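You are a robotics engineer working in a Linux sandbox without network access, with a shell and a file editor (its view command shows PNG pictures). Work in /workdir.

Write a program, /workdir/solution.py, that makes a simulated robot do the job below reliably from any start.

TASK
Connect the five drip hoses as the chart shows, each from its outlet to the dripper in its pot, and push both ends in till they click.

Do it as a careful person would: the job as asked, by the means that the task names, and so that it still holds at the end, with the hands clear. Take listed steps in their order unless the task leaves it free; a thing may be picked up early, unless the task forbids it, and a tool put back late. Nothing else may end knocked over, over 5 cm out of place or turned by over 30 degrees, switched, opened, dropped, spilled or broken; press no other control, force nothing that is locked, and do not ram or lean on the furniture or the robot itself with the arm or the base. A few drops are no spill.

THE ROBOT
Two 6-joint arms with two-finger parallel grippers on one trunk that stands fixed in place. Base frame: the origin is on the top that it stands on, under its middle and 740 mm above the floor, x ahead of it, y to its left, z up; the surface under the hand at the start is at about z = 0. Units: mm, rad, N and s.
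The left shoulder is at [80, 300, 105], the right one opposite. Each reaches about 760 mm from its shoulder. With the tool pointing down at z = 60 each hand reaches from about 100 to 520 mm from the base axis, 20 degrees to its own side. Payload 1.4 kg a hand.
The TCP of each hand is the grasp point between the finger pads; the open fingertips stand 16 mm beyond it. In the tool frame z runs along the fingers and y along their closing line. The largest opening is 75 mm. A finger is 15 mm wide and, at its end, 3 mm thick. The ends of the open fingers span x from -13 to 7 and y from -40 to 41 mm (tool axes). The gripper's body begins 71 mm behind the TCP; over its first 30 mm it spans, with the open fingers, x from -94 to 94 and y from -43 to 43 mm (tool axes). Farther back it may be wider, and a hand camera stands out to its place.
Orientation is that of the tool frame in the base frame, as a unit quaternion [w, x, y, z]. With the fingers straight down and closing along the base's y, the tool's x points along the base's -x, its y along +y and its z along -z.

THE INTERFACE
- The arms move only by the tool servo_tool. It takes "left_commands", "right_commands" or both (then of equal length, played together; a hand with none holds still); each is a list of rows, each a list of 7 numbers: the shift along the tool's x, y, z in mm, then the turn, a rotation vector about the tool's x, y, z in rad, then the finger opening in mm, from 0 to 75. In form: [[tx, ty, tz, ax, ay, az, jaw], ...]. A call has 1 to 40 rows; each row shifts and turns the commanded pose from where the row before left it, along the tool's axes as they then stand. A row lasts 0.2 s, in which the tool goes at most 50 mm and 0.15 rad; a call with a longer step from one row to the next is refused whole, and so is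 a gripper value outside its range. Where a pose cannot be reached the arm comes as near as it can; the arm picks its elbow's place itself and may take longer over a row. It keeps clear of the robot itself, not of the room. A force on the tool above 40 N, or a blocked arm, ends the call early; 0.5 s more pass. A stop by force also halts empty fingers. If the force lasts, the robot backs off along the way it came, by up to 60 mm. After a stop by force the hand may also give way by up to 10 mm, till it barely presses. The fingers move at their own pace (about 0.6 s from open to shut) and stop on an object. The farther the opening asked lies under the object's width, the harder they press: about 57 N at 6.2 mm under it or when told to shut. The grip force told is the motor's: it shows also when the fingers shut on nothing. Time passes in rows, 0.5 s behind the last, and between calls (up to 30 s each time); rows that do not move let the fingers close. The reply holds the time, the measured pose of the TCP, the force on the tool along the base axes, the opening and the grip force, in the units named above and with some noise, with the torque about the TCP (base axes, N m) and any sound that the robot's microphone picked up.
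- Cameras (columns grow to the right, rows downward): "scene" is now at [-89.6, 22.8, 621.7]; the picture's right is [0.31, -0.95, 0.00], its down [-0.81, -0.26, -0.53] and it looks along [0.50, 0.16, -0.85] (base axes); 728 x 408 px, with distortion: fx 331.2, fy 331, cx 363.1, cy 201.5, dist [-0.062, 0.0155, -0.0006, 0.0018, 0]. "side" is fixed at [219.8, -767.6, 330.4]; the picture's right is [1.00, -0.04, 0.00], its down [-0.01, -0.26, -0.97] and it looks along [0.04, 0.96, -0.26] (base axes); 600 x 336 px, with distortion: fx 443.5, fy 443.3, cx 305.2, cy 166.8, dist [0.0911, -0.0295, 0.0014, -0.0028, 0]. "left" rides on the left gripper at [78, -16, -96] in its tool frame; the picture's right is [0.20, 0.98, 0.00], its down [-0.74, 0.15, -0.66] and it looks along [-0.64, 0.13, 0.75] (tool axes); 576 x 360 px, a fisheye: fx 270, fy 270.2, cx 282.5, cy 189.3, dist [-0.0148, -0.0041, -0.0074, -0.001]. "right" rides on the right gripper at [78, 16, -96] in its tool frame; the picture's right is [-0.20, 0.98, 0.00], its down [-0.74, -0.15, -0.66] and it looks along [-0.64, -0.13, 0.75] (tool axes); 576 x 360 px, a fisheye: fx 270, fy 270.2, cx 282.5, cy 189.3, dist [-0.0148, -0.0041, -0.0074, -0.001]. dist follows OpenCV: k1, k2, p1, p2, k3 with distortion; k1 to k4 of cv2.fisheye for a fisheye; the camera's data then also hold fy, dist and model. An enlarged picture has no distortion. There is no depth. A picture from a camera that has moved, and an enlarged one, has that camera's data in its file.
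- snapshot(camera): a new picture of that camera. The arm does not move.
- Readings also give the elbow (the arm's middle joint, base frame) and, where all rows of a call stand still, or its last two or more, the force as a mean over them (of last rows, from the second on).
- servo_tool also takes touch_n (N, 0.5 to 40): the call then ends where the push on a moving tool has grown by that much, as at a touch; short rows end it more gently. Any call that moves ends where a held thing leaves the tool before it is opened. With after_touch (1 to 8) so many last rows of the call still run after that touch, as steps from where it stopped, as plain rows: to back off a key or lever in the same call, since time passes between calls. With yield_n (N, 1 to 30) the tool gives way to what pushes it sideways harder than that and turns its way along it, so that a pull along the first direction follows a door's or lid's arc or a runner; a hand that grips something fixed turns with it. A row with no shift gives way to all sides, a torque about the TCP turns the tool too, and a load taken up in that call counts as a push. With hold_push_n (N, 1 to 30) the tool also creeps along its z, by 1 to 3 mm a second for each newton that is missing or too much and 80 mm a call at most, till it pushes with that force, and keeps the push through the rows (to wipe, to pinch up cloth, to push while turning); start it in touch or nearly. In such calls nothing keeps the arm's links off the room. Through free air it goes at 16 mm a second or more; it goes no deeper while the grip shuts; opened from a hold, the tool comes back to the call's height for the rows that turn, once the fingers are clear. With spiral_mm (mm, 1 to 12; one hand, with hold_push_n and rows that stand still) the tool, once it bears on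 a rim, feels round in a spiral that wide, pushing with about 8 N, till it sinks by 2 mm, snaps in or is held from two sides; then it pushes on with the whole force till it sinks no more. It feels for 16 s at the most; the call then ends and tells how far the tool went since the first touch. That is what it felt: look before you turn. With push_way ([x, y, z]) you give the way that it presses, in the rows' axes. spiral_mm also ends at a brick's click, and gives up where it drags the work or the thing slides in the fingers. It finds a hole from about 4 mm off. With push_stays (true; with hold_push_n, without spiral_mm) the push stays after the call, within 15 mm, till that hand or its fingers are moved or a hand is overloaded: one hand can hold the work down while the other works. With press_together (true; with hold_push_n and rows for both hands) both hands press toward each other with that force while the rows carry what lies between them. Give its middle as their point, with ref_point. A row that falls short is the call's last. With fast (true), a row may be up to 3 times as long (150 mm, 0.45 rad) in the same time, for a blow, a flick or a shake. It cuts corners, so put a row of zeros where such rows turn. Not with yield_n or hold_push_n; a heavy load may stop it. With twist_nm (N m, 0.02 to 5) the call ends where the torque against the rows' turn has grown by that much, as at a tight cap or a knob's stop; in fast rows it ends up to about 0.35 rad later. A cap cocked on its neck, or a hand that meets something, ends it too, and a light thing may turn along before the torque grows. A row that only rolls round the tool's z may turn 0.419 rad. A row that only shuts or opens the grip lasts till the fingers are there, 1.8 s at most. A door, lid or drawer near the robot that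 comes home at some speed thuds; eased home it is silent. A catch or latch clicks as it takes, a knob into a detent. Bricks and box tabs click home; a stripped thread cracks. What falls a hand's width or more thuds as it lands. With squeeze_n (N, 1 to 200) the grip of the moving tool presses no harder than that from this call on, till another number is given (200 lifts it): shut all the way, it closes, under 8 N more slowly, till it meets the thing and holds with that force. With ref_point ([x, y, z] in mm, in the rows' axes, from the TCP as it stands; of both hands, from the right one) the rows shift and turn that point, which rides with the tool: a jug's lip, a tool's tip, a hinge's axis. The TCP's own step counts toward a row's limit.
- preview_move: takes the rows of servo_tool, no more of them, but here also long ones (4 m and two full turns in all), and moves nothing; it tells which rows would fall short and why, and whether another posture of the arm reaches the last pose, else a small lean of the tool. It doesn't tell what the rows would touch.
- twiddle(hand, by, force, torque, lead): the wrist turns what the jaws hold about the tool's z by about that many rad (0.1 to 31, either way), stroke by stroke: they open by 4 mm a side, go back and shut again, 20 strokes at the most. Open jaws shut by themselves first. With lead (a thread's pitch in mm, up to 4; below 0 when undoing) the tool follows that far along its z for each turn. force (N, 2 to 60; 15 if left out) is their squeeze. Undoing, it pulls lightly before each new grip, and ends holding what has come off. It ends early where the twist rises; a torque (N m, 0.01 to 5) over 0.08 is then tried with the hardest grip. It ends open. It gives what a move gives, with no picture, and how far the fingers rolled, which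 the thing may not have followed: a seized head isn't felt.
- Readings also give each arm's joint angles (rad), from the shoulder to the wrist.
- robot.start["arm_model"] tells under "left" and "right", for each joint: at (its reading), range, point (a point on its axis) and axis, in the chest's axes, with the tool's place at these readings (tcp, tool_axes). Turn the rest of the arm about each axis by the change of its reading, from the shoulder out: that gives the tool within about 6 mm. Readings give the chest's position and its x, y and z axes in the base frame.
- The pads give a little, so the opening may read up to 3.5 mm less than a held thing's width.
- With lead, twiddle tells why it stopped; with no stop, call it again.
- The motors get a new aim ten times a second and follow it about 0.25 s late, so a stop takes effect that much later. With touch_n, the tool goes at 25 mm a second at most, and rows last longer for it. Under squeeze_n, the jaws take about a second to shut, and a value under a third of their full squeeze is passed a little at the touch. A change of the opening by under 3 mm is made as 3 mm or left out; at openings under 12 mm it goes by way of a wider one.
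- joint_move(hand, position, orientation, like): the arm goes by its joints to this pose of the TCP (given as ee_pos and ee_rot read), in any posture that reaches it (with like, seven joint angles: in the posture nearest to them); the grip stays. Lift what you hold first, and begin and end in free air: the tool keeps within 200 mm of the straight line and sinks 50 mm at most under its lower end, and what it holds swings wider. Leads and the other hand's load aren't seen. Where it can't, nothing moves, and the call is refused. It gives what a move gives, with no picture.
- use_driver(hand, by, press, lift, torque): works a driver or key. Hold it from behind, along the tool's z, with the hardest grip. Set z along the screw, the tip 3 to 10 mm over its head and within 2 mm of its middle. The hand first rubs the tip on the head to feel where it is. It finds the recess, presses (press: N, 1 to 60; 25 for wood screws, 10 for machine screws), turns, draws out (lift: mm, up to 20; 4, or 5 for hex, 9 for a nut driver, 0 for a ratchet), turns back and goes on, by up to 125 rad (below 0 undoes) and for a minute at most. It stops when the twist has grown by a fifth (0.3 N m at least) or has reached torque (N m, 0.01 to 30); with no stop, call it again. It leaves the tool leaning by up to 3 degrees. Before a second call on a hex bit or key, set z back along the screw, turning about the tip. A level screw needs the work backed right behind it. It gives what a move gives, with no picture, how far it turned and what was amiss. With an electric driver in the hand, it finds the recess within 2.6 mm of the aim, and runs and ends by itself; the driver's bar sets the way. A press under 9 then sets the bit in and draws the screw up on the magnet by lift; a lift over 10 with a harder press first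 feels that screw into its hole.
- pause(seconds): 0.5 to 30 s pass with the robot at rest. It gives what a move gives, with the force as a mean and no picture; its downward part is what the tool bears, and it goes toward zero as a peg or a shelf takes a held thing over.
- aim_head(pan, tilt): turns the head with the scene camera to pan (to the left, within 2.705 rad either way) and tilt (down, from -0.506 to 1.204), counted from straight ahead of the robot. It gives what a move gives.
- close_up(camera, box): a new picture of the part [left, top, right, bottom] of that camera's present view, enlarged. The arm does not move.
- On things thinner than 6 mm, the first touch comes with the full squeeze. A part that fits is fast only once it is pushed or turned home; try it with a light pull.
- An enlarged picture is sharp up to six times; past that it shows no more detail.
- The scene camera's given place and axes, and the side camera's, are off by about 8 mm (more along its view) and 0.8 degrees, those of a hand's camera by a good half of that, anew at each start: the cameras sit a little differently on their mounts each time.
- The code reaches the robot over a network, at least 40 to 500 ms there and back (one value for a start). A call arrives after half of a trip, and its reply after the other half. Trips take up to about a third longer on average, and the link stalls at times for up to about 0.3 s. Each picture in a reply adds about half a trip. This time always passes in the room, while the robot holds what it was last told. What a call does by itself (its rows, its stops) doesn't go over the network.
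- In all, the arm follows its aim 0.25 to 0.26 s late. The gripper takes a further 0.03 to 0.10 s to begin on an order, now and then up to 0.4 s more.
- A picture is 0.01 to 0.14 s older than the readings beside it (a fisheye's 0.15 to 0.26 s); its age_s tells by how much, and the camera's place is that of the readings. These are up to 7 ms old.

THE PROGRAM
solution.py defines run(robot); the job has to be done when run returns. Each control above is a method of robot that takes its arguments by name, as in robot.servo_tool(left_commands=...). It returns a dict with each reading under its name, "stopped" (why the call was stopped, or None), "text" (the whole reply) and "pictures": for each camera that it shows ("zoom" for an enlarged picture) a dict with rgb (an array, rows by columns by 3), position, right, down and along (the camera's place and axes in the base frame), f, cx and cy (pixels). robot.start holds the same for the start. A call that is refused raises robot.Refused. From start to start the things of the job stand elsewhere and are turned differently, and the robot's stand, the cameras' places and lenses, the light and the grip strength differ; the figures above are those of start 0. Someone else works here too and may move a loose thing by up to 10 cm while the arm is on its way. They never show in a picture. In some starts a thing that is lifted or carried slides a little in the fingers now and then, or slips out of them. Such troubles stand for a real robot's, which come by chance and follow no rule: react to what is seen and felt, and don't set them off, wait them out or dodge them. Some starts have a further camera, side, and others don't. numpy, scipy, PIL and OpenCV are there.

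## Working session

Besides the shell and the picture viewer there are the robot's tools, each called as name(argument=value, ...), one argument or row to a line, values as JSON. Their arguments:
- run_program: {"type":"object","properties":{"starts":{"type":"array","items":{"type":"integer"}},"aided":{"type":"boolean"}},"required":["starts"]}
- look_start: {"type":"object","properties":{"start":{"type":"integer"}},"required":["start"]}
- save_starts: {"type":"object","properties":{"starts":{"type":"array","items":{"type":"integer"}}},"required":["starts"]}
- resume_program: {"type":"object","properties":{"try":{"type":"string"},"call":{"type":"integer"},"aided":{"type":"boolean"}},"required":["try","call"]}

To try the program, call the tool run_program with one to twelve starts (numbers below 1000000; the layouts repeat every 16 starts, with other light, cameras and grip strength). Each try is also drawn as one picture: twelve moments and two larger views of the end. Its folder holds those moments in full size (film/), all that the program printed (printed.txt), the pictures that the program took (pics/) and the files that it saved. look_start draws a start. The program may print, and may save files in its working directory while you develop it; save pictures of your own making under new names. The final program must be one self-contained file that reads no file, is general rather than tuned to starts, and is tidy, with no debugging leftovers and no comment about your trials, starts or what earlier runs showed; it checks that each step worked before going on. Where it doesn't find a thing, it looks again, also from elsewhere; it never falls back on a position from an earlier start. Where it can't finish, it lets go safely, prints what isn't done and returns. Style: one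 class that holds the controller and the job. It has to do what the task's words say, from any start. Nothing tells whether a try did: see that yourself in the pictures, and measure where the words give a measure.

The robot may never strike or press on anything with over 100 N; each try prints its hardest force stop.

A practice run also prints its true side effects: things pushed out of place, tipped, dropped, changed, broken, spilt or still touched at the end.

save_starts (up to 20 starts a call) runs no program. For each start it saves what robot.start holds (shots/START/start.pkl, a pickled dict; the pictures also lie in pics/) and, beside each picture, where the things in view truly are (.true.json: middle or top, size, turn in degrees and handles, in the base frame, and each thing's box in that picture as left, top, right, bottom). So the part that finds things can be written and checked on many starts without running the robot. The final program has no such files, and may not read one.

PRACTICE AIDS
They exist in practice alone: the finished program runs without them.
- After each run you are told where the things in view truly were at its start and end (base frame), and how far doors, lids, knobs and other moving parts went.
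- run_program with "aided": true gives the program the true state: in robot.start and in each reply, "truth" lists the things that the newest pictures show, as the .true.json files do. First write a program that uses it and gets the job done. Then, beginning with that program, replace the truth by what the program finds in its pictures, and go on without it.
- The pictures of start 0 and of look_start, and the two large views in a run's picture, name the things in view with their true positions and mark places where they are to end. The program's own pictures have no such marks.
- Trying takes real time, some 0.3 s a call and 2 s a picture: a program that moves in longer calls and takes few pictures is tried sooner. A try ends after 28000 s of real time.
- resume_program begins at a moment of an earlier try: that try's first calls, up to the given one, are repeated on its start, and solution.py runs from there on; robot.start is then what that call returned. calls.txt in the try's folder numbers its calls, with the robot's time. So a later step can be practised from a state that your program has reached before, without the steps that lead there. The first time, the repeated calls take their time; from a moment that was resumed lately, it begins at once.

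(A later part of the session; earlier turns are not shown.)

```bash
cd /workdir; sed -n 1,420p src/6_job.py
```

```text
    def scan(self, closely=False):
        """Maps the table with the head, or also with the hands, and finds the connectors on it."""
        self.find_manifold()
        grids = [grid_round(np.array([270, 245.5 * side, BODY_RADIUS]), (230, 245), 1.0)
                 for side in (-1, 1)]
        views = [self.look(self.head, [(x, side * y, 0) for x in (40, 480) for y in (-20, 470)])
                 for side in (-1, 1)]
        halves = [tint_maps(view, grid, self.bodies()) for view, grid in zip(views, grids)]
        self.grid = np.hstack(grids)
        self.maps = {name: np.hstack([half[name] for half in halves]) for name in TINTS}
        layers = [self.maps, *(self.overfly() if closely else ())]
        for hose in self.hoses:
            found = []
            for maps in layers:
                for end in find_ends(maps, self.grid, hose.colour):
                    end.hemmed = clutter(maps, self.grid, end, 22) > 30 or self.is_walled(end)
                    end.free = not end.hemmed and bool(self.grips(hose, end, 0))
                    found.append(end)
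            found = distinct(found)
            if sum(end.score > SURE for end in found) > len(unplugged(hose)):
                self.check_sockets(hose.sockets)
            hose.ends = found[:len(unplugged(hose))]
            hose.pieces = find_pieces(self.maps, self.grid, hose.colour) if unplugged(hose) else []
            if not hose.is_clear:
                hose.snag = self.find_snag(hose)
                hose.is_clear = hose.snag is None
                self.say('NOTE snag', hose.colour, hose.snag) if hose.snag is not None else 0  #D
        for hose in self.hoses:
            hose.rank = self.rank(hose)
            self.say(hose.colour, hose.rank, [(*np.int32(e.middle[:2]).tolist(), round(e.azimuth / DEG), round(float(e.score), 2), int(clutter(self.maps, self.grid, e, 22))) for e in hose.ends])  #D

    def is_walled(self, thing):
        """Whether a finger beside this connector or piece would come down on the manifold or a pot."""
        place, ahead = thing.middle * FLAT + UP, level(thing.azimuth)
        beside = np.cross(UP, ahead) * (thing.width / 2 + 12)
        balls = [(*place + along * ahead + side * beside, 0) for along in (-9, 9) for side in (-1, 1)]
        return self.clearance(np.array(balls)) < 0

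    def rank(self, hose):
        """How late to begin a hose: the topmost first, and before them a snagged one and its neighbours."""
        if hose.snag is not None:
            return -1000
        is_in_the_way = any(lies_near(hose, other.snag, 55) for other in self.hoses if other.snag is not None)
        cover = covered(self.maps, self.grid, hose.ends) if len(unplugged(hose)) == 2 and hose.ends else 0
        return cover - 2000 * (is_in_the_way and cover < 10)

    def is_barbed(self, hose, end):
        """Whether the hose would wedge under another's pin if this end were carried to the manifold."""
        others = [other for neighbour in self.hoses if neighbour is not hose for other in neighbour.ends]
        return any(level(other.azimuth) @ (end.middle - other.middle) > 0
                   and lies_near(hose, other.middle + PIN_TIP * level(other.azimuth) - (6, 0, 0), 8)
                   for other in others)

    def find_snag(self, hose):
        """The place from which this hose runs deepest in under the manifold, or None."""
        snags = {}
        for piece in hose.pieces if len(unplugged(hose)) == 2 else ():
            own, *ahead = self.from_manifold(piece.middle + np.outer((0, -45, 45), level(piece.azimuth)))
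            for along, back, _ in ahead:
                if abs(along) < 137 and -30 < back < 15 and own[1] < 15:
                    snags[back] = piece.middle
        return snags[max(snags)] if snags else None

    def overfly(self):
        """Maps of the table as the hand cameras see it from above."""
        for arm in self.arms:
            for x, y, heading in SEARCH_POSES:
                q = inverse(arm, np.array([x, arm.side * y, 120.0]), plugging(arm.side * heading * DEG, 0.1))
                if self.room(arm, q, 75, wide=True) > 10:
                    self.travel(arm, q, jaw=75, rest=1)
                    yield tint_maps(self.look(arm), self.grid, self.bodies())
            self.park(arm)

    def check_sockets(self, sockets):
        """Takes a socket for unplugged again if the head sees the ring round its hole."""
        for socket in sockets:
            if socket.plugged:
                view = self.look(self.head, socket.place + 50 * CUBE)
                self.say('ring', socket.name, '%.2f' % find_ring(view, socket.place, 8)[1])  #D
                if find_ring(view, socket.place, 8)[1] > 0.7:
                    print(f"The hose has come out of {socket.name}.")
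                    socket.plugged = False

    # ------------------------------------------------------------------ choosing the next step

    def leeway(self, arm, middle, azimuth, angle):
        """The mm of room and reach that the hand has to spare to take what lies there at this angle."""
        spare = np.inf
        for rise, jaw in ((0, JAW), (HOVER, WIDE_JAW)):
            q = self.solve(arm, middle + rise * UP, picking(azimuth, angle), GRASP)
            spare = min(spare, 200 * (joint_room(arm, q) - 0.05), self.room(arm, q, jaw, tips=False))
        return spare

    def pushing(self, socket, heading):
        """The tool's axes to push a connector home; where both arms are far, the fingers point out more."""
        beyond = min(length((socket.place - arm.base) * FLAT) for arm in self.arms) - 510
        return plugging(heading, STEEP + 0.25 * np.clip(beyond, 0, 50) * DEG)

    def best_heading(self, arm, socket):
        """The heading along which this arm best plugs into the socket, or None."""
        others = [other.place for other in self.sockets() if other.taken and other is not socket]
        costs = {}
        for heading in np.arange(-70, 71, 10) * DEG:
            lean, steep = plugging(heading, LEAN), self.pushing(socket, heading)
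            poses = [self.solve(arm, socket.place + (PIN_TIP + gap) * UP - back * level(heading), axes, GRASP)
                     for gap, back, axes in ((65, 35, lean), (-7, 0, lean), (-7, 0, steep), (28, 45, steep))]
            if min(joint_room(arm, q) for q in poses) < 0.08:
                continue
            room = min(self.room(arm, q, 12, tips=False, without=socket) for q in poses)
            sight = socket.place - np.outer(np.arange(20, 160, 5), level(heading))
            beside = min((length((sight - place) * FLAT).min() for place in others), default=30)
            failures = sum(name == arm.name and abs(heading - tried) < 0.3 for name, tried in socket.failed)
            if room > 2:
                own = min(self.own_room(arm, q, arm_shape(arm, q, 12)) for q in poses[:2])
                costs[heading] = (abs(heading + arm.side * 0.2) + 0.08 * max(10 - room, 0) + 0.5 * failures
                                  + 0.04 * max(55 - own, 0) + 0.04 * max(22 - beside, 0))
        return min(costs, key=costs.get, default=None)

    def ways_to(self, sockets):
        """Each arm that can work at one of these sockets, with the socket and a heading."""
        ways = [(arm, socket, self.best_heading(arm, socket)) for socket in sockets for arm in self.arms]
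        return [way for way in ways if way[2] is not None]

    @staticmethod
    def is_awkward(hose, end, angle, daring):
        """Whether to leave a connector be for now: it was missed there, or it isn't free.

        One that is hemmed in is by turns drawn out by its hose and picked out from straight above.
        """
        hemmed = end.hemmed * (2 if angle == LEAN else hose.draws % 2 == 0)
        return max(misses(hose, end, angle), hemmed, hose.snag is not None and hose.lifts < 3) > daring

    def next_plug(self, hoses, daring):
        """The best step that plugs an end in as things lie, or None."""
        options = []
        for hose in hoses:
            ways = self.ways_to(unplugged(hose))
            takes = [(None, *way) for way in ways if way[1].taken]
            takes = takes or [(end, *way) for end in hose.ends for way in ways
                              if self.leeway(way[0], end.middle, end.azimuth, LEAN) > LEAST_LEEWAY[daring]]
            for end, arm, socket, heading in takes:
                is_first = end and len(unplugged(hose)) == 2
                if end and self.is_awkward(hose, end, LEAN, daring):
                    continue
                if is_first and not (daring or hose.draws > 2 or any(
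                        other.free for other in hose.ends if other is not end)):
                    continue                           # the other end is easier to get out beforehand
                if is_first and not daring and self.is_barbed(hose, end):
                    continue
                cost = (2 * hose.setbacks + sum(name == arm.name for name, _ in socket.failed)
                        + max(length((socket.place - arm.base) * FLAT) - 420, 0) / 100)
                if is_first:
                    drag = max((length(other.middle - socket.place) - 340
                                for other in hose.ends if other is not end), default=100)
                    follows = [other for other, _, second, _ in takes
                               if other is not end and second is not socket]
                    cost += (1.5 + 1.5 * bool(socket.pot) + 2 * (not follows) + max(drag, 0) / 200
                             + any(other.hemmed for other in follows) - end.middle[0] / 1000)
                options.append(Bag(cost=cost, hose=hose, arm=arm, act=self.plug, daring=daring,
                                   thing=end, socket=socket, heading=heading))
        return min(options, key=lambda option: option.cost, default=None)

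    def grips(self, hose, thing, daring):
        """The ways to take this from above, the best first; after each miss another comes first."""
        grips = [Bag(arm=arm, flip=flip, angle=angle,
                     spare=self.leeway(arm, thing.middle, thing.azimuth + flip, angle))
                 for arm in self.arms for flip in (0, np.pi) for angle in (SQUARE, PAST_SQUARE)]
        grips = [grip for grip in grips if grip.spare > LEAST_LEEWAY[daring]]
        grips.sort(key=lambda grip: length(thing.middle - grip.arm.base) / 100 - min(grip.spare, 15)
                   + 3 * (grip.angle != SQUARE))
        first = misses(hose, thing, SQUARE) % max(len(grips), 1)
        return grips[first:] + grips[:first]

    def moving(self, hose, thing, grips, place, azimuth, daring):
        """The step that lays a connector or piece there, by the first of the grips that can; or None."""
        for grip in grips:
            if self.leeway(grip.arm, place, azimuth + grip.flip, grip.angle) > 10:
                return Bag(act=self.move, hose=hose, thing=thing, place=place, azimuth=azimuth,
                           daring=daring, **vars(grip))
        return None

    def free_space(self, hose, places, azimuths):
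        """How far from all else the ends of this one would lie in these poses."""
        litter = np.max([self.maps[name] for name in CHART_BARS if name != hose.colour], 0)
        bare = np.uint8(blur(litter, 1.5) < 0.5)
        for corners in self.bodies():
            cv2.fillConvexPoly(bare, cv2.convexHull(np.int32((corners - self.grid[0, 0])[:, [1, 0]])), 0)
        free = cv2.distanceTransform(bare, cv2.DIST_L2, 5)
        return laid_on(free, *(places - self.grid[0, 0]).T[:2], azimuths, [10, -10, -30], [0] * 3).min(1)

    def spots(self, hose, end):
        """Places and azimuths to lay this connector at, the best first."""
        fixed = fixed_ends(hose)
        others = [other.middle for other in hose.ends if other is not end]
        root = (fixed + others + [end.middle - HOSE_LENGTH * level(end.azimuth)])[0] * FLAT
        places = np.repeat(self.grid[70:340:15, 110:-110:15].reshape(-1, 3), 5, 0)
        bends = np.resize([0, -0.4, 0.4, -0.8, 0.8], len(places))
        azimuths, span = azimuth_of((places - root).T) + bends, length(places - root)
        costs = (length(places - end.middle) / 150 + 2 * abs(bends)
                 + 0.2 * np.maximum(32 - self.free_space(hose, places, azimuths), 0)
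                 + abs(span - (TETHER - 25 if fixed else HOSE_LENGTH) + 20 * len(hose.laid)) / 60
                 + 3 * sum(length(places - place) < 40 for place in hose.laid))
        usable = [i for i in np.argsort(costs) if span[i] < TETHER or not fixed]
        return [(places[i], azimuths[i]) for i in usable[:500]]

    def next_move(self, hoses, daring):
        """A step that lays a connector where it can be taken for plugging, or None."""
        for hose in movable(hoses, daring):
            arms = {arm.name: arm for arm, _, _ in self.ways_to(unplugged(hose))}.values()
            for end in hose.ends:
                is_ready = not self.is_awkward(hose, end, LEAN, daring) and any(
                    self.leeway(arm, end.middle, end.azimuth, LEAN) > LEAST_LEEWAY[daring] for arm in arms)
                if is_ready or self.is_awkward(hose, end, SQUARE, daring):
                    continue
                grips = self.grips(hose, end, daring)
                for place, azimuth in self.spots(hose, end) if grips else ():
                    is_handy = any(all(self.leeway(arm, place, azimuth + off, LEAN) > 7
                                       for off in (0, -0.3, 0.3)) for arm in arms)
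                    step = is_handy and self.moving(hose, end, grips, place, azimuth, daring)
                    if step:
                        return step
        return None

    def handles(self, hose):
        """Pieces to draw this hose by, each turned to the place of what is to come free."""
        if hose.snag is not None:
            for piece in sorted(hose.pieces, key=lambda piece: abs(length(piece.middle - hose.snag) - 55)):
                piece.azimuth += np.pi * (level(piece.azimuth) @ (hose.snag - piece.middle) < 0)
                yield piece, hose.snag
        elif hose.pieces:
            free = [end for end in hose.ends if end.free]
            roots = fixed_ends(hose) or [thing.middle for thing in free or hose.ends or hose.pieces]
            lying = [piece for piece in hose.pieces
                     if not fixed_ends(hose) or self.from_manifold(piece.middle)[1] < -35]
            for piece in traced(lying, roots[hose.draws % len(roots)])[::-1]:
                yield piece, piece.middle + np.clip(HOSE_LENGTH - piece.run, 50, 150) * level(piece.azimuth)

    def draws(self, hose, daring):
        """The steps that would draw this hose into the open by a piece of it, the best first."""
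        fixed = fixed_ends(hose)
        places = self.grid[90:250:15, 260:-260:15].reshape(-1, 3)
        for piece, stuck in self.handles(hose):
            if (clutter(self.maps, self.grid, piece, 9) > 8 or misses(hose, piece, SQUARE) > daring
                    or self.is_walled(piece)
                    or any(lies_near(other, piece.middle, 13) for other in self.hoses if other is not hose)
                    or any(length(piece.middle - end.middle) < 35 for end in hose.ends)):
                continue
            beyond = length(stuck - piece.middle)
            trailing, drawn = azimuth_of((stuck - places).T), length(places - stuck) - beyond
            if hose.snag is None:
                free = self.free_space(hose, places + beyond * level(trailing), trailing)
                costs = abs(drawn - 120) / 30 + 0.15 * np.maximum(30 - free, 0)
            elif beyond > 130 + 40 * daring:           # from afar, its other end would be pulled under
                continue
            else:                                      # half along the hose, half toward the robot
                costs = abs(drawn - 90) / 30 + 3 * abs(trailing - azimuth_of(stuck - piece.middle) / 2)
            usable = [i for i in np.argsort(costs) if drawn[i] > 40
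                      and all(length(places[i] - place) < piece.run for place in fixed)]
            for i, grip in itertools.product(usable[:60], self.grips(hose, piece, daring)):
                step = self.moving(hose, piece, [grip], places[i], trailing[i], 1)
                if step:
                    yield step

    def next_draw(self, hoses, daring):
        """A step that draws a hose into the open where it is hemmed in or hidden, or None."""
        return next((step for hose in movable(hoses, daring) if hose.snag is None
                     for step in self.draws(hose, daring)), None)

    def next_freeing(self, hoses, daring):
        """A step that gets a hose out from under the manifold, with a hand to lift that, or None."""
        for hose in movable(hoses, daring):
            if hose.snag is not None and hose.lifts < 3:
                lifts = sorted(self.ways_to(self.outlets), key=lambda way: length(way[1].place - hose.snag))
                for step in self.draws(hose, daring):
                    for arm, outlet, heading in lifts:
                        if arm is not step.arm and self.fits_beside(step, arm, outlet, heading):
                            step.act, step.lift = self.free, (arm, outlet, heading)
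                            return step
        return None

    def fits_beside(self, step, arm, outlet, heading):
        """Whether there is room for the step while the other arm holds this outlet."""
        arm.stay = arm_shape(arm, self.solve(arm, outlet.place, self.pushing(outlet, heading), GRASP), JAW)
        spare = min(self.leeway(step.arm, step.thing.middle, step.thing.azimuth + step.flip, step.angle),
                    self.leeway(step.arm, step.place, step.azimuth + step.flip, step.angle))
        arm.stay = None
        return spare > LEAST_LEEWAY[step.daring]

    # ------------------------------------------------------------------ picking up and laying down

    def hover(self, step, angle, flip):
        """Finds the step's connector or piece anew from just above it; tells also if it is hemmed in."""
        arm, thing, is_piece = step.arm, step.thing, step.thing.width == HOSE_WIDTH
        for _ in range(3):
            q = self.solve(arm, thing.middle + HOVER * UP, picking(thing.azimuth + flip, angle), GRASP)
            self.travel(arm, q, jaw=WIDE_JAW, rest=1)
            grid = grid_round(thing.middle, 60, 1.0)
            self.tag = 'pick'  #D
            maps = tint_maps(self.look(arm), grid, self.bodies())
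            found = [other for other in (find_pieces if is_piece else find_ends)(maps, grid, thing.colour)
                     if other.score > SURE
                     or (thing.score > SURE and length(other.middle - thing.middle) < 10)]
            if not found:
                raise RuntimeError("it is not where it was seen")
            costs = [length(other.middle - thing.middle) for other in found]
            if is_piece:                               # away from crossings, where both hoses get pinched
                costs = [cost + clutter(maps, grid, piece, 22, 22, halo=()) / 2 + 150 * self.is_walled(piece)
                         for cost, piece in zip(costs, found)]
            last, thing = thing, found[np.argmin(costs)]
            if is_piece:
                thing.azimuth += np.pi * (np.cos(thing.azimuth - last.azimuth) < 0)
            self.say('seen', thing.middle - last.middle, '%.1f %.2f' % ((thing.azimuth - last.azimuth) / DEG, thing.score), 'clutter', clutter(maps, grid, thing, 22, halo=()))  #D
            if self.leeway(arm, thing.middle, thing.azimuth + flip, angle) < LEAST_LEEWAY[step.daring] - 4:
                raise RuntimeError("there is no room to take it")
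            if length(thing.middle - last.middle) < 10 and np.cos(thing.azimuth - last.azimuth) > 0.98:
                break
        return thing, is_piece or clutter(maps, grid, thing, 22, halo=()) > 30 or self.is_walled(thing)

    def take_up(self, step, angle, flip=0.0):
        """Takes the step's lying connector or piece of hose, with the fingers at this angle to it."""
        arm, hose = step.arm, step.hose
        hose.misses.append((step.thing.middle, angle))
        thing, is_hemmed = self.hover(step, angle, flip)
        if is_hemmed and angle == LEAN and not step.daring:
            raise RuntimeError("something lies against it")
        axes = picking(thing.azimuth + flip, angle)
        self.check_reach(arm, self.solve(arm, thing.middle - 4 * UP, axes, GRASP))
        arm.way_out = [50 * UP]
        jaw, within = (NARROW_JAW, 0.7) if is_hemmed else (JAW, 1.2)
        self.glide(arm, thing.middle + 14 * UP, axes, GRASP, jaw=jaw, pace=0.5, rest=1)
        self.trim(arm, GRASP, thing.middle, within)
        self.lower(arm, GRASP, -2.5 if angle == SQUARE else 1.0 if angle == LEAN else 0.0)
        self.note(arm, 'down', thing.middle)  #D
        if thing.width == HOSE_WIDTH:
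            is_taken = any(self.pinch(arm) for _ in range(3))
        else:
            is_taken = -2.5 < self.grip(arm, 0) - thing.width < (0.6 if angle == LEAN else 2.5)
        self.note(arm, 'shut %s' % self.reply[arm.name + '_grasp_force'], thing.middle)  #D
        if not is_taken:
            raise RuntimeError("it was not taken cleanly")
        arm.held = Bag(place=thing.middle, axes=axes, least=self.opening(arm) / 3,
                       run=step.thing.run, fixed=fixed_ends(hose))
        self.back_off(arm)
        self.check_grip(arm)
        hose.misses.pop()

    def pinch(self, arm):
        """Shuts the fingers lightly and tells whether they hold just one hose; else they open again."""
        if 0.3 < self.grip(arm, 0, PINCH) / HOSE_WIDTH < 0.85:
            return True
        self.say('NOTE pinch', self.opening(arm), self.reply[arm.name + '_grasp_force'])  #D
        self.grip(arm, NARROW_JAW)
        return False

    def check_grip(self, arm):
        if self.opening(arm) < arm.held.least:
            arm.held = None
            raise RuntimeError(f"it slipped out of the {arm.name} hand")

    def lay_down(self, arm, place, axes, approach=np.zeros(3)):
        """Lays what the hand holds on the table, coming from `approach` off the place."""
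        self.travel(arm, self.solve(arm, place + approach + 35 * UP, axes, GRASP), pace=0.7)
        arm.way_out = [60 * UP]
        self.glide(arm, place + 12 * UP, axes, GRASP, pace=0.6)
        self.lower(arm, GRASP, BODY_RADIUS - 1)
        arm.held = None
        self.grip(arm, JAW)

    def move(self, step):
        """Lays a connector or piece elsewhere, the last stretch so that what trails lies straight."""
        arm, azimuth, is_piece = step.arm, step.azimuth + step.flip, step.thing.width == HOSE_WIDTH
        step.hose.setbacks += 0.3
        step.hose.draws += is_piece or step.thing.hemmed
        self.take_up(step, step.angle, step.flip)
        step.hose.laid.append(step.place)
        approach = level(step.azimuth) * (40 if is_piece else -50)
        if self.leeway(arm, step.place + approach, azimuth, step.angle) < 2:
            approach = np.zeros(3)
        self.lay_down(arm, step.place, picking(azimuth, step.angle), approach)

    def free(self, step):
        """Draws a hose out from under the manifold while the other hand lifts that by an outlet."""
        arm, outlet, heading = step.lift
        step.hose.lifts += 1
        self.come_to(arm, outlet, heading)
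        hold = outlet.place - 6 * UP
        self.glide(arm, hold + 16 * UP, self.pushing(outlet, heading), GRASP, pace=0.6, rest=1)
        arm.way_out = [40 * UP, 80 * UP - 80 * level(heading)]
        self.trim(arm, GRASP, hold, 1.2)
        self.lower(arm, GRASP, hold[2])
        self.note(arm, 'hold', hold)  #D
        if self.grip(arm, 0) < SOCKET_RADIUS:
            raise RuntimeError(f"{outlet.name} was missed")
        resting, (place, axes) = self.joints(arm), self.pose(arm)
        try:
            for force in np.arange(6, 27, 2):
                self.press(arm, self.solve(arm, place + 18 * UP, axes), GRASP, [force * UP])
                self.note(arm, 'lifting %d' % force, place + axes @ GRASP)  #D
                if self.pose(arm)[0][2] > place[2] + 14:
                    break
            if self.pose(arm)[0][2] < place[2] + 10 or self.opening(arm) < SOCKET_RADIUS:
                raise RuntimeError("the manifold could not be lifted")
            self.tag = 'lift'; self.look(self.head, hold + (120, 250, 0) * CUBE)  #D
            arm.stay = arm_shape(arm, self.joints(arm), JAW)
            self.move(step)
            self.note(arm, 'drawn', place + axes @ GRASP); self.tag = 'lift'; self.look(self.head, hold + (120, 250, 0) * CUBE)  #D
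        finally:
            self.press(arm, resting, GRASP, np.outer(np.linspace(force, 0, 8), UP))
            self.note(arm, 'set down', place + axes @ GRASP)  #D

    # ------------------------------------------------------------------ plugging in

    def sight_pin(self, arm, view):
        """Finds the held pin anew in a close-up, and tells whether it showed.

        Distances along the view come from sizes and are less sure, so they are averaged.
        """
        self.check_grip(arm)
        held, (place, axes) = arm.held, self.pose(arm)
        tip, pin = place + axes @ held.tip, axes @ held.pin
```

```bash
cd /workdir; sed -n 420,660p src/6_job.py
```

```text
        tip, pin = place + axes @ held.tip, axes @ held.pin
        for slid in (0, 7, -6):
            across, along, way, score = fit_pin(view, tip + slid * pin, pin)
            self.say('pin', slid, across @ axes, along @ axes, '%.2f' % score)  #D
            if score > (0.42 if slid else 0.33):
                anew = slid or not held.seen or length(across) > 0.8
                held.tip = held.tip + (slid * pin + across + along * (1 if anew else 0.3)) @ axes
                held.pin, held.seen = way @ axes, True
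                return True
        return False

    def sight_socket(self, view, socket, first):
        """Corrects the socket's place by this close-up, and tells whether it showed."""
        if first:
            place, score = find_socket(view, socket.place, socket.height)
        else:
            across, along, score = fit_socket(view, socket.place, socket.height)
            place = socket.place + across + 0.6 * along
        self.say('socket', place - socket.place, '%.2f' % score)  #D
        if score > 0.3:
            socket.place = place
        return score > 0.3

    def sight(self, arm, socket, first=False):
        """Finds the held pin and the socket under it anew, and tells whether the socket showed."""
        place, axes = self.pose(arm)
        view = self.look(arm, np.vstack([place + axes @ (arm.held.tip - 4 * arm.held.pin) + 14 * CUBE,
                                         socket.place - 7 * UP + (20 if first else 14) * CUBE]))
        self.sight_pin(arm, view)
        return self.sight_socket(view, socket, first)

    def bring(self, arm, socket, heading):
        """Brings the held pin upright over the socket, and finds them both there."""
        held, axes, ahead = arm.held, plugging(heading, LEAN), level(heading)
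        held.pin, held.seen = np.array([np.sin(LEAN), 0, np.cos(LEAN)]), False
        held.tip = GRASP + PIN_TIP * held.pin
        place, now = self.pose(arm)
        self.tag = 'hand'  #D
        if not self.sight_pin(arm, self.look(arm, place + now @ held.tip + 17 * CUBE)):
            raise RuntimeError("its pin is not to be seen in the fingers")
        if (held.tip - GRASP) @ held.pin < PIN_TIP - 8.5:
            raise RuntimeError("it is held too near its pin")
        self.tag = 'set'  #D
        self.travel(arm, self.solve(arm, socket.place + 65 * UP - 35 * ahead, axes, held.tip))
        self.check_grip(arm)
        arm.way_out = [25 * UP, 140 * UP - 30 * ahead, 140 * UP - 110 * ahead]     # clear of the plants
        for height, aside in ((40, 0), (28, 14), (28, -14)):
            place = socket.place + height * UP + aside * np.cross(UP, ahead)
            self.glide(arm, place, axes, held.tip, pace=0.6, rest=1)
            if self.sight(arm, socket, first=True):
                return
        raise RuntimeError(f"{socket.name} is not to be seen")

    def set_in(self, arm, socket, heading):
        """Sets the held pin into the mouth of the socket, where it stands by itself."""
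        held = arm.held
        for beyond in (-0.5, -0.5, -2.0, 1.0, -0.5, -3.5, 2.5, -0.5):
            self.glide(arm, socket.place + 10 * UP, plugging(heading, LEAN), held.tip, pace=0.4, rest=1)
            for _ in range(3):
                self.sight(arm, socket)
                aim = socket.place + beyond * level(heading)
                miss = length(self.landing(arm, self.joints(arm), held.tip, aim[2])[0] - aim)
                self.trim(arm, held.tip, aim)
                if miss < 2.0:
                    break
            self.lower(arm, held.tip, socket.place[2] - 3)
            self.note(arm, 'lowered', socket.place, held.tip)  #D
            depth = self.work_in(arm, socket)
            if 1.2 < depth < 2.5:
                depth = self.work_in(arm, socket)
            if depth > 1.9:
                socket.taken = True
                return
        raise RuntimeError(f"its pin did not go into {socket.name}")

    def work_in(self, arm, socket):
        """Circles on the socket, first lightly and then pressing; gives how deep the pin has sunk."""
        light = [size * level(i * np.pi / 4) - 3 * UP for i, size in enumerate(np.linspace(0.8, 1.8, 14))]
        firm = [1.5 * level(i * np.pi / 3) - 9 * UP for i in range(6)]
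        self.press(arm, self.joints(arm), arm.held.tip, [*light, -6 * UP, *firm, -10 * UP, -10 * UP])
        self.relax(arm)
        place, axes = self.pose(arm)
        self.note(arm, 'worked', socket.place, arm.held.tip)  #D
        return (socket.place - place - axes @ arm.held.tip)[2]

    def come_to(self, arm, socket, heading):
        """Brings the open hand before a connector that stands in its socket."""
        place = socket.place + (PIN_TIP + 28) * UP - 45 * level(heading)
        self.travel(arm, self.solve(arm, place, self.pushing(socket, heading), GRASP), jaw=JAW + 6, rest=1)
        self.tag = 'again'  #D
        if not self.sight_socket(self.look(arm, socket.place - 5 * UP + 20 * CUBE), socket, True):
            raise RuntimeError(f"{socket.name} is not to be seen")

    def push_home(self, step):
        """Grips the standing connector more from above, and pushes till it clicks.

        It leans a little as the hose pulls it and only goes home straight, so each push
        holds it at another lean.
        """
        arm, socket, ahead, clicks = step.arm, step.socket, level(step.heading), self.clicks
        self.glide(arm, socket.place + PIN_TIP * UP, self.pushing(socket, step.heading), GRASP, pace=0.6)
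        self.note(arm, 'pivoted', socket.place + PIN_TIP * UP); self.tag = 'pivot'; self.look(arm, socket.place + 24 * CUBE); self.say('tilt', self.true(arm, False))  #D
        if self.grip(arm, 0) < 9:
            socket.taken = bool(step.thing)            # one that was just set in gets a second try
            raise RuntimeError(f"it was missed in {socket.name}")
        place, axes = self.pose(arm)
        mouth = place + axes @ GRASP - PIN_TIP * UP
        at = (mouth - place) @ axes
        for force, back, aside in PUSHES:
            leaning = turn((aside * ahead - back * np.cross(UP, ahead)) * DEG) @ axes
            q = self.solve(arm, mouth, leaning, at)
            if joint_room(arm, q) > 0.03:
                self.press(arm, q, at, [-push * UP for push in (force, force, force, min(force, 18))])
            self.note(arm, 'push %d %g %g %s' % (force, back, aside, self.true(arm, force > 30)), mouth, at)  #D
            if self.clicks > clicks:
                return
            now, turned = self.pose(arm)
            if self.opening(arm) < 9 or length((now + turned @ at - mouth) * FLAT) > 15:
                break                                  # it has slipped, or the socket is dragged along
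        raise RuntimeError(f"it did not click into {socket.name}")

    def plug(self, step):
        """Takes an end and sets it into its socket, unless it stands there, and clicks it in."""
        arm, socket, heading, clicks = step.arm, step.socket, step.heading, self.clicks
        if step.thing:
            self.take_up(step, LEAN)
        socket.failed.append((arm.name, heading))
        if step.thing:
            self.bring(arm, socket, heading)
            self.set_in(arm, socket, heading)
            arm.held = None
            self.grip(arm, JAW + 2)
        else:
            self.come_to(arm, socket, heading)
        arm.way_out = [28 * UP - 45 * level(heading), 70 * UP - 110 * level(heading)]
        if self.clicks == clicks:
            self.push_home(step)
        socket.plugged = True
        for hose in self.hoses:
            hose.laid, hose.misses = [], hose.misses if hose is step.hose else []

    def lay_back(self, arm):
        self.back_off(arm)
        self.lay_down(arm, arm.held.place, arm.held.axes)

    def withdraw(self, arm):
        """Leaves the work: lays back what the hand holds, opens, backs away and parks."""
        self.relax(arm)
        if arm.held and self.opening(arm) > arm.held.least:
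            any(self.attempt("Laying back", self.lay_back, arm) for _ in range(2))
        arm.held = None
        self.grip(arm, JAW + 2)
        self.back_off(arm)
        self.park(arm)

    def clear_away(self):
        """Withdraws both arms, one that stays at the manifold last; tells whether they are parked."""
        for arm in 3 * sorted(self.arms, key=lambda arm: arm.stay is not None):
            if not arm.parked:
                self.attempt("Backing away", self.withdraw, arm)
        return all(arm.parked for arm in self.arms)

    # ------------------------------------------------------------------ the job

    def turns(self):
        """Groups of hoses in the order in which to look for a step, each with how daring it may be.

        A hose that is begun gets finished, and the topmost come next: else they loop round each other.
        """
        left = [hose for hose in self.hoses if unplugged(hose)]
        begun = [hose for hose in left if hose.setbacks < 2 and any(socket.taken for socket in hose.sockets)]
        waiting = [hose for hose in left if all(hose is not other for other in begun)]
        topmost = begun + [hose for hose in waiting if all(hose.rank <= other.rank + 1 for other in waiting)]
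        return [(begun, 0), (topmost, 0), (topmost, 1), *((left, i) for i in range(len(LEAST_LEEWAY)))]

    def next_step(self):
        """Looks at the table and chooses what to do; None if nothing more can be done."""
        self.tag = 'table'  #D
        self.scan()
        looked_closely = False
        for hoses, daring in self.turns():
            step = self.next_freeing(hoses, daring) or self.next_plug(hoses, daring)
            if step and step.act == self.plug and step.socket.pot:
                self.find_pots([step.socket.pot])
                step = self.next_plug(hoses, daring)
            step = step or self.next_move(hoses, daring)
            if not (step or looked_closely) and any(len(hose.ends) < len(unplugged(hose)) for hose in hoses):
                self.tag = 'fly'  #D
                self.scan(closely=True)
                looked_closely = True
                step = self.next_plug(hoses, daring) or self.next_move(hoses, daring)
            step = step or self.next_draw(hoses, daring)
            if step:
                return step
        return None

    def attempt(self, what, act, *arguments):
        """Does something that may fail, and tells whether it worked."""
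        try:
            act(*arguments)
            return True
        except (RuntimeError, self.robot.Refused) as trouble:
            print(f"{what}: {trouble}.")
            self.say('FAIL', what, trouble)  #D
            return False

    def connect_all(self):
        for _ in range(40):
            self.dump()  #D
            if all(socket.plugged for socket in self.sockets()):
                self.tag = 'check'  #D
                self.check_sockets(self.sockets())
                if all(socket.plugged for socket in self.sockets()):
                    return
            step = self.next_step()
            if not step:
                return
            self.say('==', step.hose.colour, step.arm.name, *(('PLUG', step.socket.name, step.thing and step.thing.middle, round(step.heading / DEG)) if hasattr(step, 'socket') else ('MOVE', step.thing.middle, step.thing.width, step.place, round(step.azimuth / DEG))))  #D
            if not self.attempt(f"The {step.hose.colour} hose", step.act, step):
                step.hose.setbacks += 1
            if not self.clear_away():
                return

    def run(self):
        if self.attempt("Looking round", self.survey):
            self.attempt("Connecting", self.connect_all)
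        self.clear_away()
        self.tag = 'end'; self.look(self.head, self.manifold.place + (60, 0, 70) + (130, 300, 70) * CUBE)  #D
        if not self.hoses:
            print("Not done: no hose is connected.")
        for hose in self.hoses:
            for socket in unplugged(hose):
                print(f"Not done: the {hose.colour} hose is not clicked into {socket.name}.")


def run(robot):
    DripHoseJob(robot).run()
```

```bash
cd /workdir; sed -n 236,310p src/5_motion.py; cat dev/dbg.py; cat tmp/s2.sh
```

```text
        for hazard, first, last in sorted(pairs, key=lambda pair: pair[0]):
            hazard += self.hazard(arm, first, last) if hazard < least else 0
            if hazard < least:
                least, way = hazard, [start, first, last, goal]
        return way

    def hazard(self, arm, first, last):
        """The length of the way between two readings, each mm weighed by what the arm may meet there."""
        span = length((last - first) * (350, 350, 300, 200, 150, 80))
        weights = []
        for q in np.linspace(first, last, 2 * int(span / 50) + 3)[1::2]:
            balls = arm_shape(arm, q, arm.jaw)
            tip, hard = balls[0, :3], min(self.clearance(balls), self.own_room(arm, q, balls))
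            weight = 1 + max(30 - hard, 0) ** 2 / 2 + max(20 - self.clearance(balls, wide=True), 0)
            if self.manifold:                          # plugged hoses loop anywhere behind its front
                back = self.from_manifold(balls[:, :3])[:, 1]
                weight += max((np.minimum(back + 60, LOOP_Z - balls[:, 2]) + balls[:, 3]).max(), 0) / 2
            weight += sum(max(120 - length(tip - place), 0) for place in self.catches)
            if arm.held:                               # the hose is neither hoisted nor pulled taut
                stretch = max((length(tip - place) for place in arm.held.fixed), default=0)
                weight += max(tip[2] - 190, 0) + 5 * max(stretch - 0.85 * arm.held.run, 0)
            weights.append(weight)
        return span * np.mean(weights)

    def strayed(self, arm, q):
        """How far the tool is from where it would be at q, with 0.1 rad counting as 20 mm."""
        (place, axes), (goal, turned) = self.pose(arm), self.pose(arm, q)
        return max(length(goal - place), 200 * length(turn_vector(axes.T @ turned)))

    def tie(self, arm, q):
        """Sets the command outright to q, close by: the rows only ever shift it, so it may stray."""
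        place, axes = forward(arm, q)[:2]
        try:
            self.reply = self.robot.joint_move(
                hand=arm.name, position=place.tolist(), like=np.insert(q, 2, 0).tolist(),
                orientation=np.roll(Rotation.from_matrix(axes).as_quat(), 1).tolist())
            arm.command, arm.is_astray = q, False
        except self.robot.Refused:
            arm.command = self.joints(arm)

    def landing(self, arm, q, at, z):
        """Where the tool's point `at` gets to height z by the shoulder alone, and the readings there."""
        q = q.copy()
        for _ in range(3):
            place, axes, joints, directions = truly(arm, q)
            point = place + axes @ at
            q[1] += (z - point[2]) / np.cross(directions[1], point - joints[1])[2]
        return point, q

    def trim(self, arm, at, goal, within=0.6):
        """Turns the wrist till the shoulder alone would land the tool's point `at` on `goal`.

        The big joints stick and slip by several millimetres, so they rest in the meantime.
        """
        for _ in range(6):
            q = self.joints(arm)
            point, landed = self.landing(arm, q, at, goal[2])
            miss = (goal - point)[:2]
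            if length(miss) < within:
                return
            effects = []
            for nudge in np.eye(6)[3:] * 0.01:
                moved, other = self.landing(arm, q + nudge, at, goal[2])
                effects.append([*(moved - point)[:2] * 100, (other - landed)[1] * 3000])
            terms = np.vstack([np.transpose(effects), np.diag([10.0, 10.0, 12.0])])
            change = np.r_[0, 0, 0, np.linalg.lstsq(terms, np.r_[miss, np.zeros(4)], rcond=None)[0]]
            way = np.sign(change) * (abs(change) > 0.0012)
            lead = way * np.maximum(way * (arm.command - q), 0.8 * FRICTION)
            self.command(arm, [np.where(way != 0, q + lead + 0.8 * change, arm.command)])

    def lower(self, arm, at, z):
        """Lets the tool's point `at` down to height z by the shoulder alone."""
        q = self.joints(arm)
        self.command(arm, [q])
        self.command(arm, [self.landing(arm, q, at, z)[1] + FRICTION * np.eye(6)[1]], pace=0.15)


# ---------------- development only ----------------
import pickle,time,traceback
np.set_printoptions(precision=1,suppress=True,linewidth=170)
class Dbg(DripHoseJob):
    def __init__(s,robot):
        s.log=open('log.txt','w'); s.shots=[]; s.strays=[]; s.T={}; s.ncall=0
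        class P:
            start=robot.start; Refused=robot.Refused
            def __getattr__(_,n):
                def f(**k):
                    r=getattr(robot,n)(**k); s.ncall+=1
                    if r.get('stopped') or r.get('heard'): s.say('!!',n,r.get('stopped'),r.get('heard'))
                    for l in r['text'].split('\n'):
                        if n=='servo_tool' and 'row ' in l and not r.get('stopped'): s.say('!! short',l[:300])
                    if 'truth' in r and r.get('pictures'): s.truth=r['truth']
                    return r
                return f
        if 'left' not in robot.start.get('pictures',{}) or 'arm_model' not in robot.start:
            d=pickle.load(open('/workdir/shots/0/start.pkl','rb')); robot.start['arm_model']=d['arm_model']; robot.start['pictures']=d['pictures']
            if 'left_ee_pos' not in robot.start: r=robot.pause(seconds=.5); robot.start.update({k:v for k,v in r.items() if k!='pictures'})
            robot.start['chest position']=robot.start.get('chest position',d['chest position'])
        super().__init__(P())
    def restore(s,run,plugged=()):
        S=pickle.load(open(f'/workdir/runs/{run}/state.pkl','rb'))
        for a,b in zip(s.arms,S['arms']): vars(a).update({k:b[k] for k in ('shift','bias','sag','mount','eye','gaze')})
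        s.head.mount=S['head']; s.manifold=S['manifold']; s.pots=S['pots']; s.hoses=S['hoses']; s.white=S['white']; s.chart_x=S['chart_x']
        for h in s.hoses:
            h.misses=[]; h.snag=None; h.is_clear=False; h.laid=[]; h.draws=0; h.lifts=0; h.setbacks=0; h.rank=0; h.pieces=[]
            for k in h.sockets: k.plugged=k.taken=k.name in plugged; k.failed=[]
        s.outlets=[h.sockets[0] for h in s.hoses]
        for a in s.arms:
            if abs(s.joints(a)-PARKED).max()<.05: a.command=PARKED; a.parked=True
        s.aim_head()
        for a in s.arms: s.take(a)
    def note(s,arm,tag,goal,at=None):
        p,R=s.pose(arm); at=GRASP if at is None else at
        s.say(tag,'off',p+R@at-goal,'w',s.reply[arm.name+'_grip_width'],'F',s.reply[arm.name+'_wrist_force'])
    def say(s,*a):
        print('[%d %.0f]'%(s.ncall,s.reply['t']),*a,file=s.log,flush=True)
        s.nfail=getattr(s,'nfail',0)+(a[0]=='FAIL'); s.nstep=getattr(s,'nstep',0)+(a[0]=='==')
        if a[0]=='==' and (s.nfail>=getattr(s,'maxfail',7) or s.nstep>26): raise KeyError('dev abort')
    def take(s,camera,box=None):
        v,q=super().take(camera,box); c=s.corrected(camera,v,q)
        s.shots.append(dict(n=s.ncall,cam=camera.name,zoom=box is not None,raw={k:x for k,x in vars(v).items() if k!='rgb'},q=q,place=c.place,axes=c.axes,tool=None if q is None else s.pose(camera,q),truth=getattr(s,'truth',None),tag=getattr(s,'tag','')))
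        return v,q
    def adjust(s,*a):
        pickle.dump((a[0],[(c.name,vars(v),q) for c,v,q in a[1]],[(f[0].name,vars(f[1]),*f[2:]) for f in a[2]]),open('adjust.pkl','wb')) if getattr(s,'keep',0) else 0
        t=time.process_time(); super().adjust(*a); s.say('adjust %.1fs'%(time.process_time()-t),'head',s.head.mount[:3],s.head.mount[3:]/DEG,'manifold',s.manifold.place)
        for m in s.arms: s.say(m.name,m.shift,m.bias/DEG,m.sag*1000,m.mount[:3],m.mount[3:]/DEG)
    def dump(s):
        pickle.dump(dict(strays=s.strays,shots=s.shots,arms=[{k:v for k,v in vars(a).items() if k!='view'} for a in s.arms],head=s.head.mount,manifold=s.manifold,pots=s.pots,hoses=s.hoses,white=s.white,chart_x=s.chart_x),open('state.pkl','wb'))
    def conns(s,colour=None): return [t for t in s.truth if t['name'].endswith('connector') and (colour is None or t['name'].startswith(colour))]
    def true(s,arm,go=True):
        if not go or not hasattr(s,'truth'): return ''
        s.take(arm); p,R=s.pose(arm); g=p+R@GRASP
        return [(t['tilt'],t['centre']) for t in s.conns() if length(np.array(t['centre'])-g)<30]
/workdir/tmp/sum.sh $1 | sed 's/ 16: 28: 30: 30:/../; s/ T 16: SNAP 28://; s/ T 16: 28: SNAP 30://; s/\[[0-9]*\] NOTE snag black \[[^]]*\]/s/g; s/\[[0-9]*\] !! row [0-9]* ([a-z]* hand): the arm was blocked None/B/g' | grep -v '| w-[0-9.]* *$' 
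```

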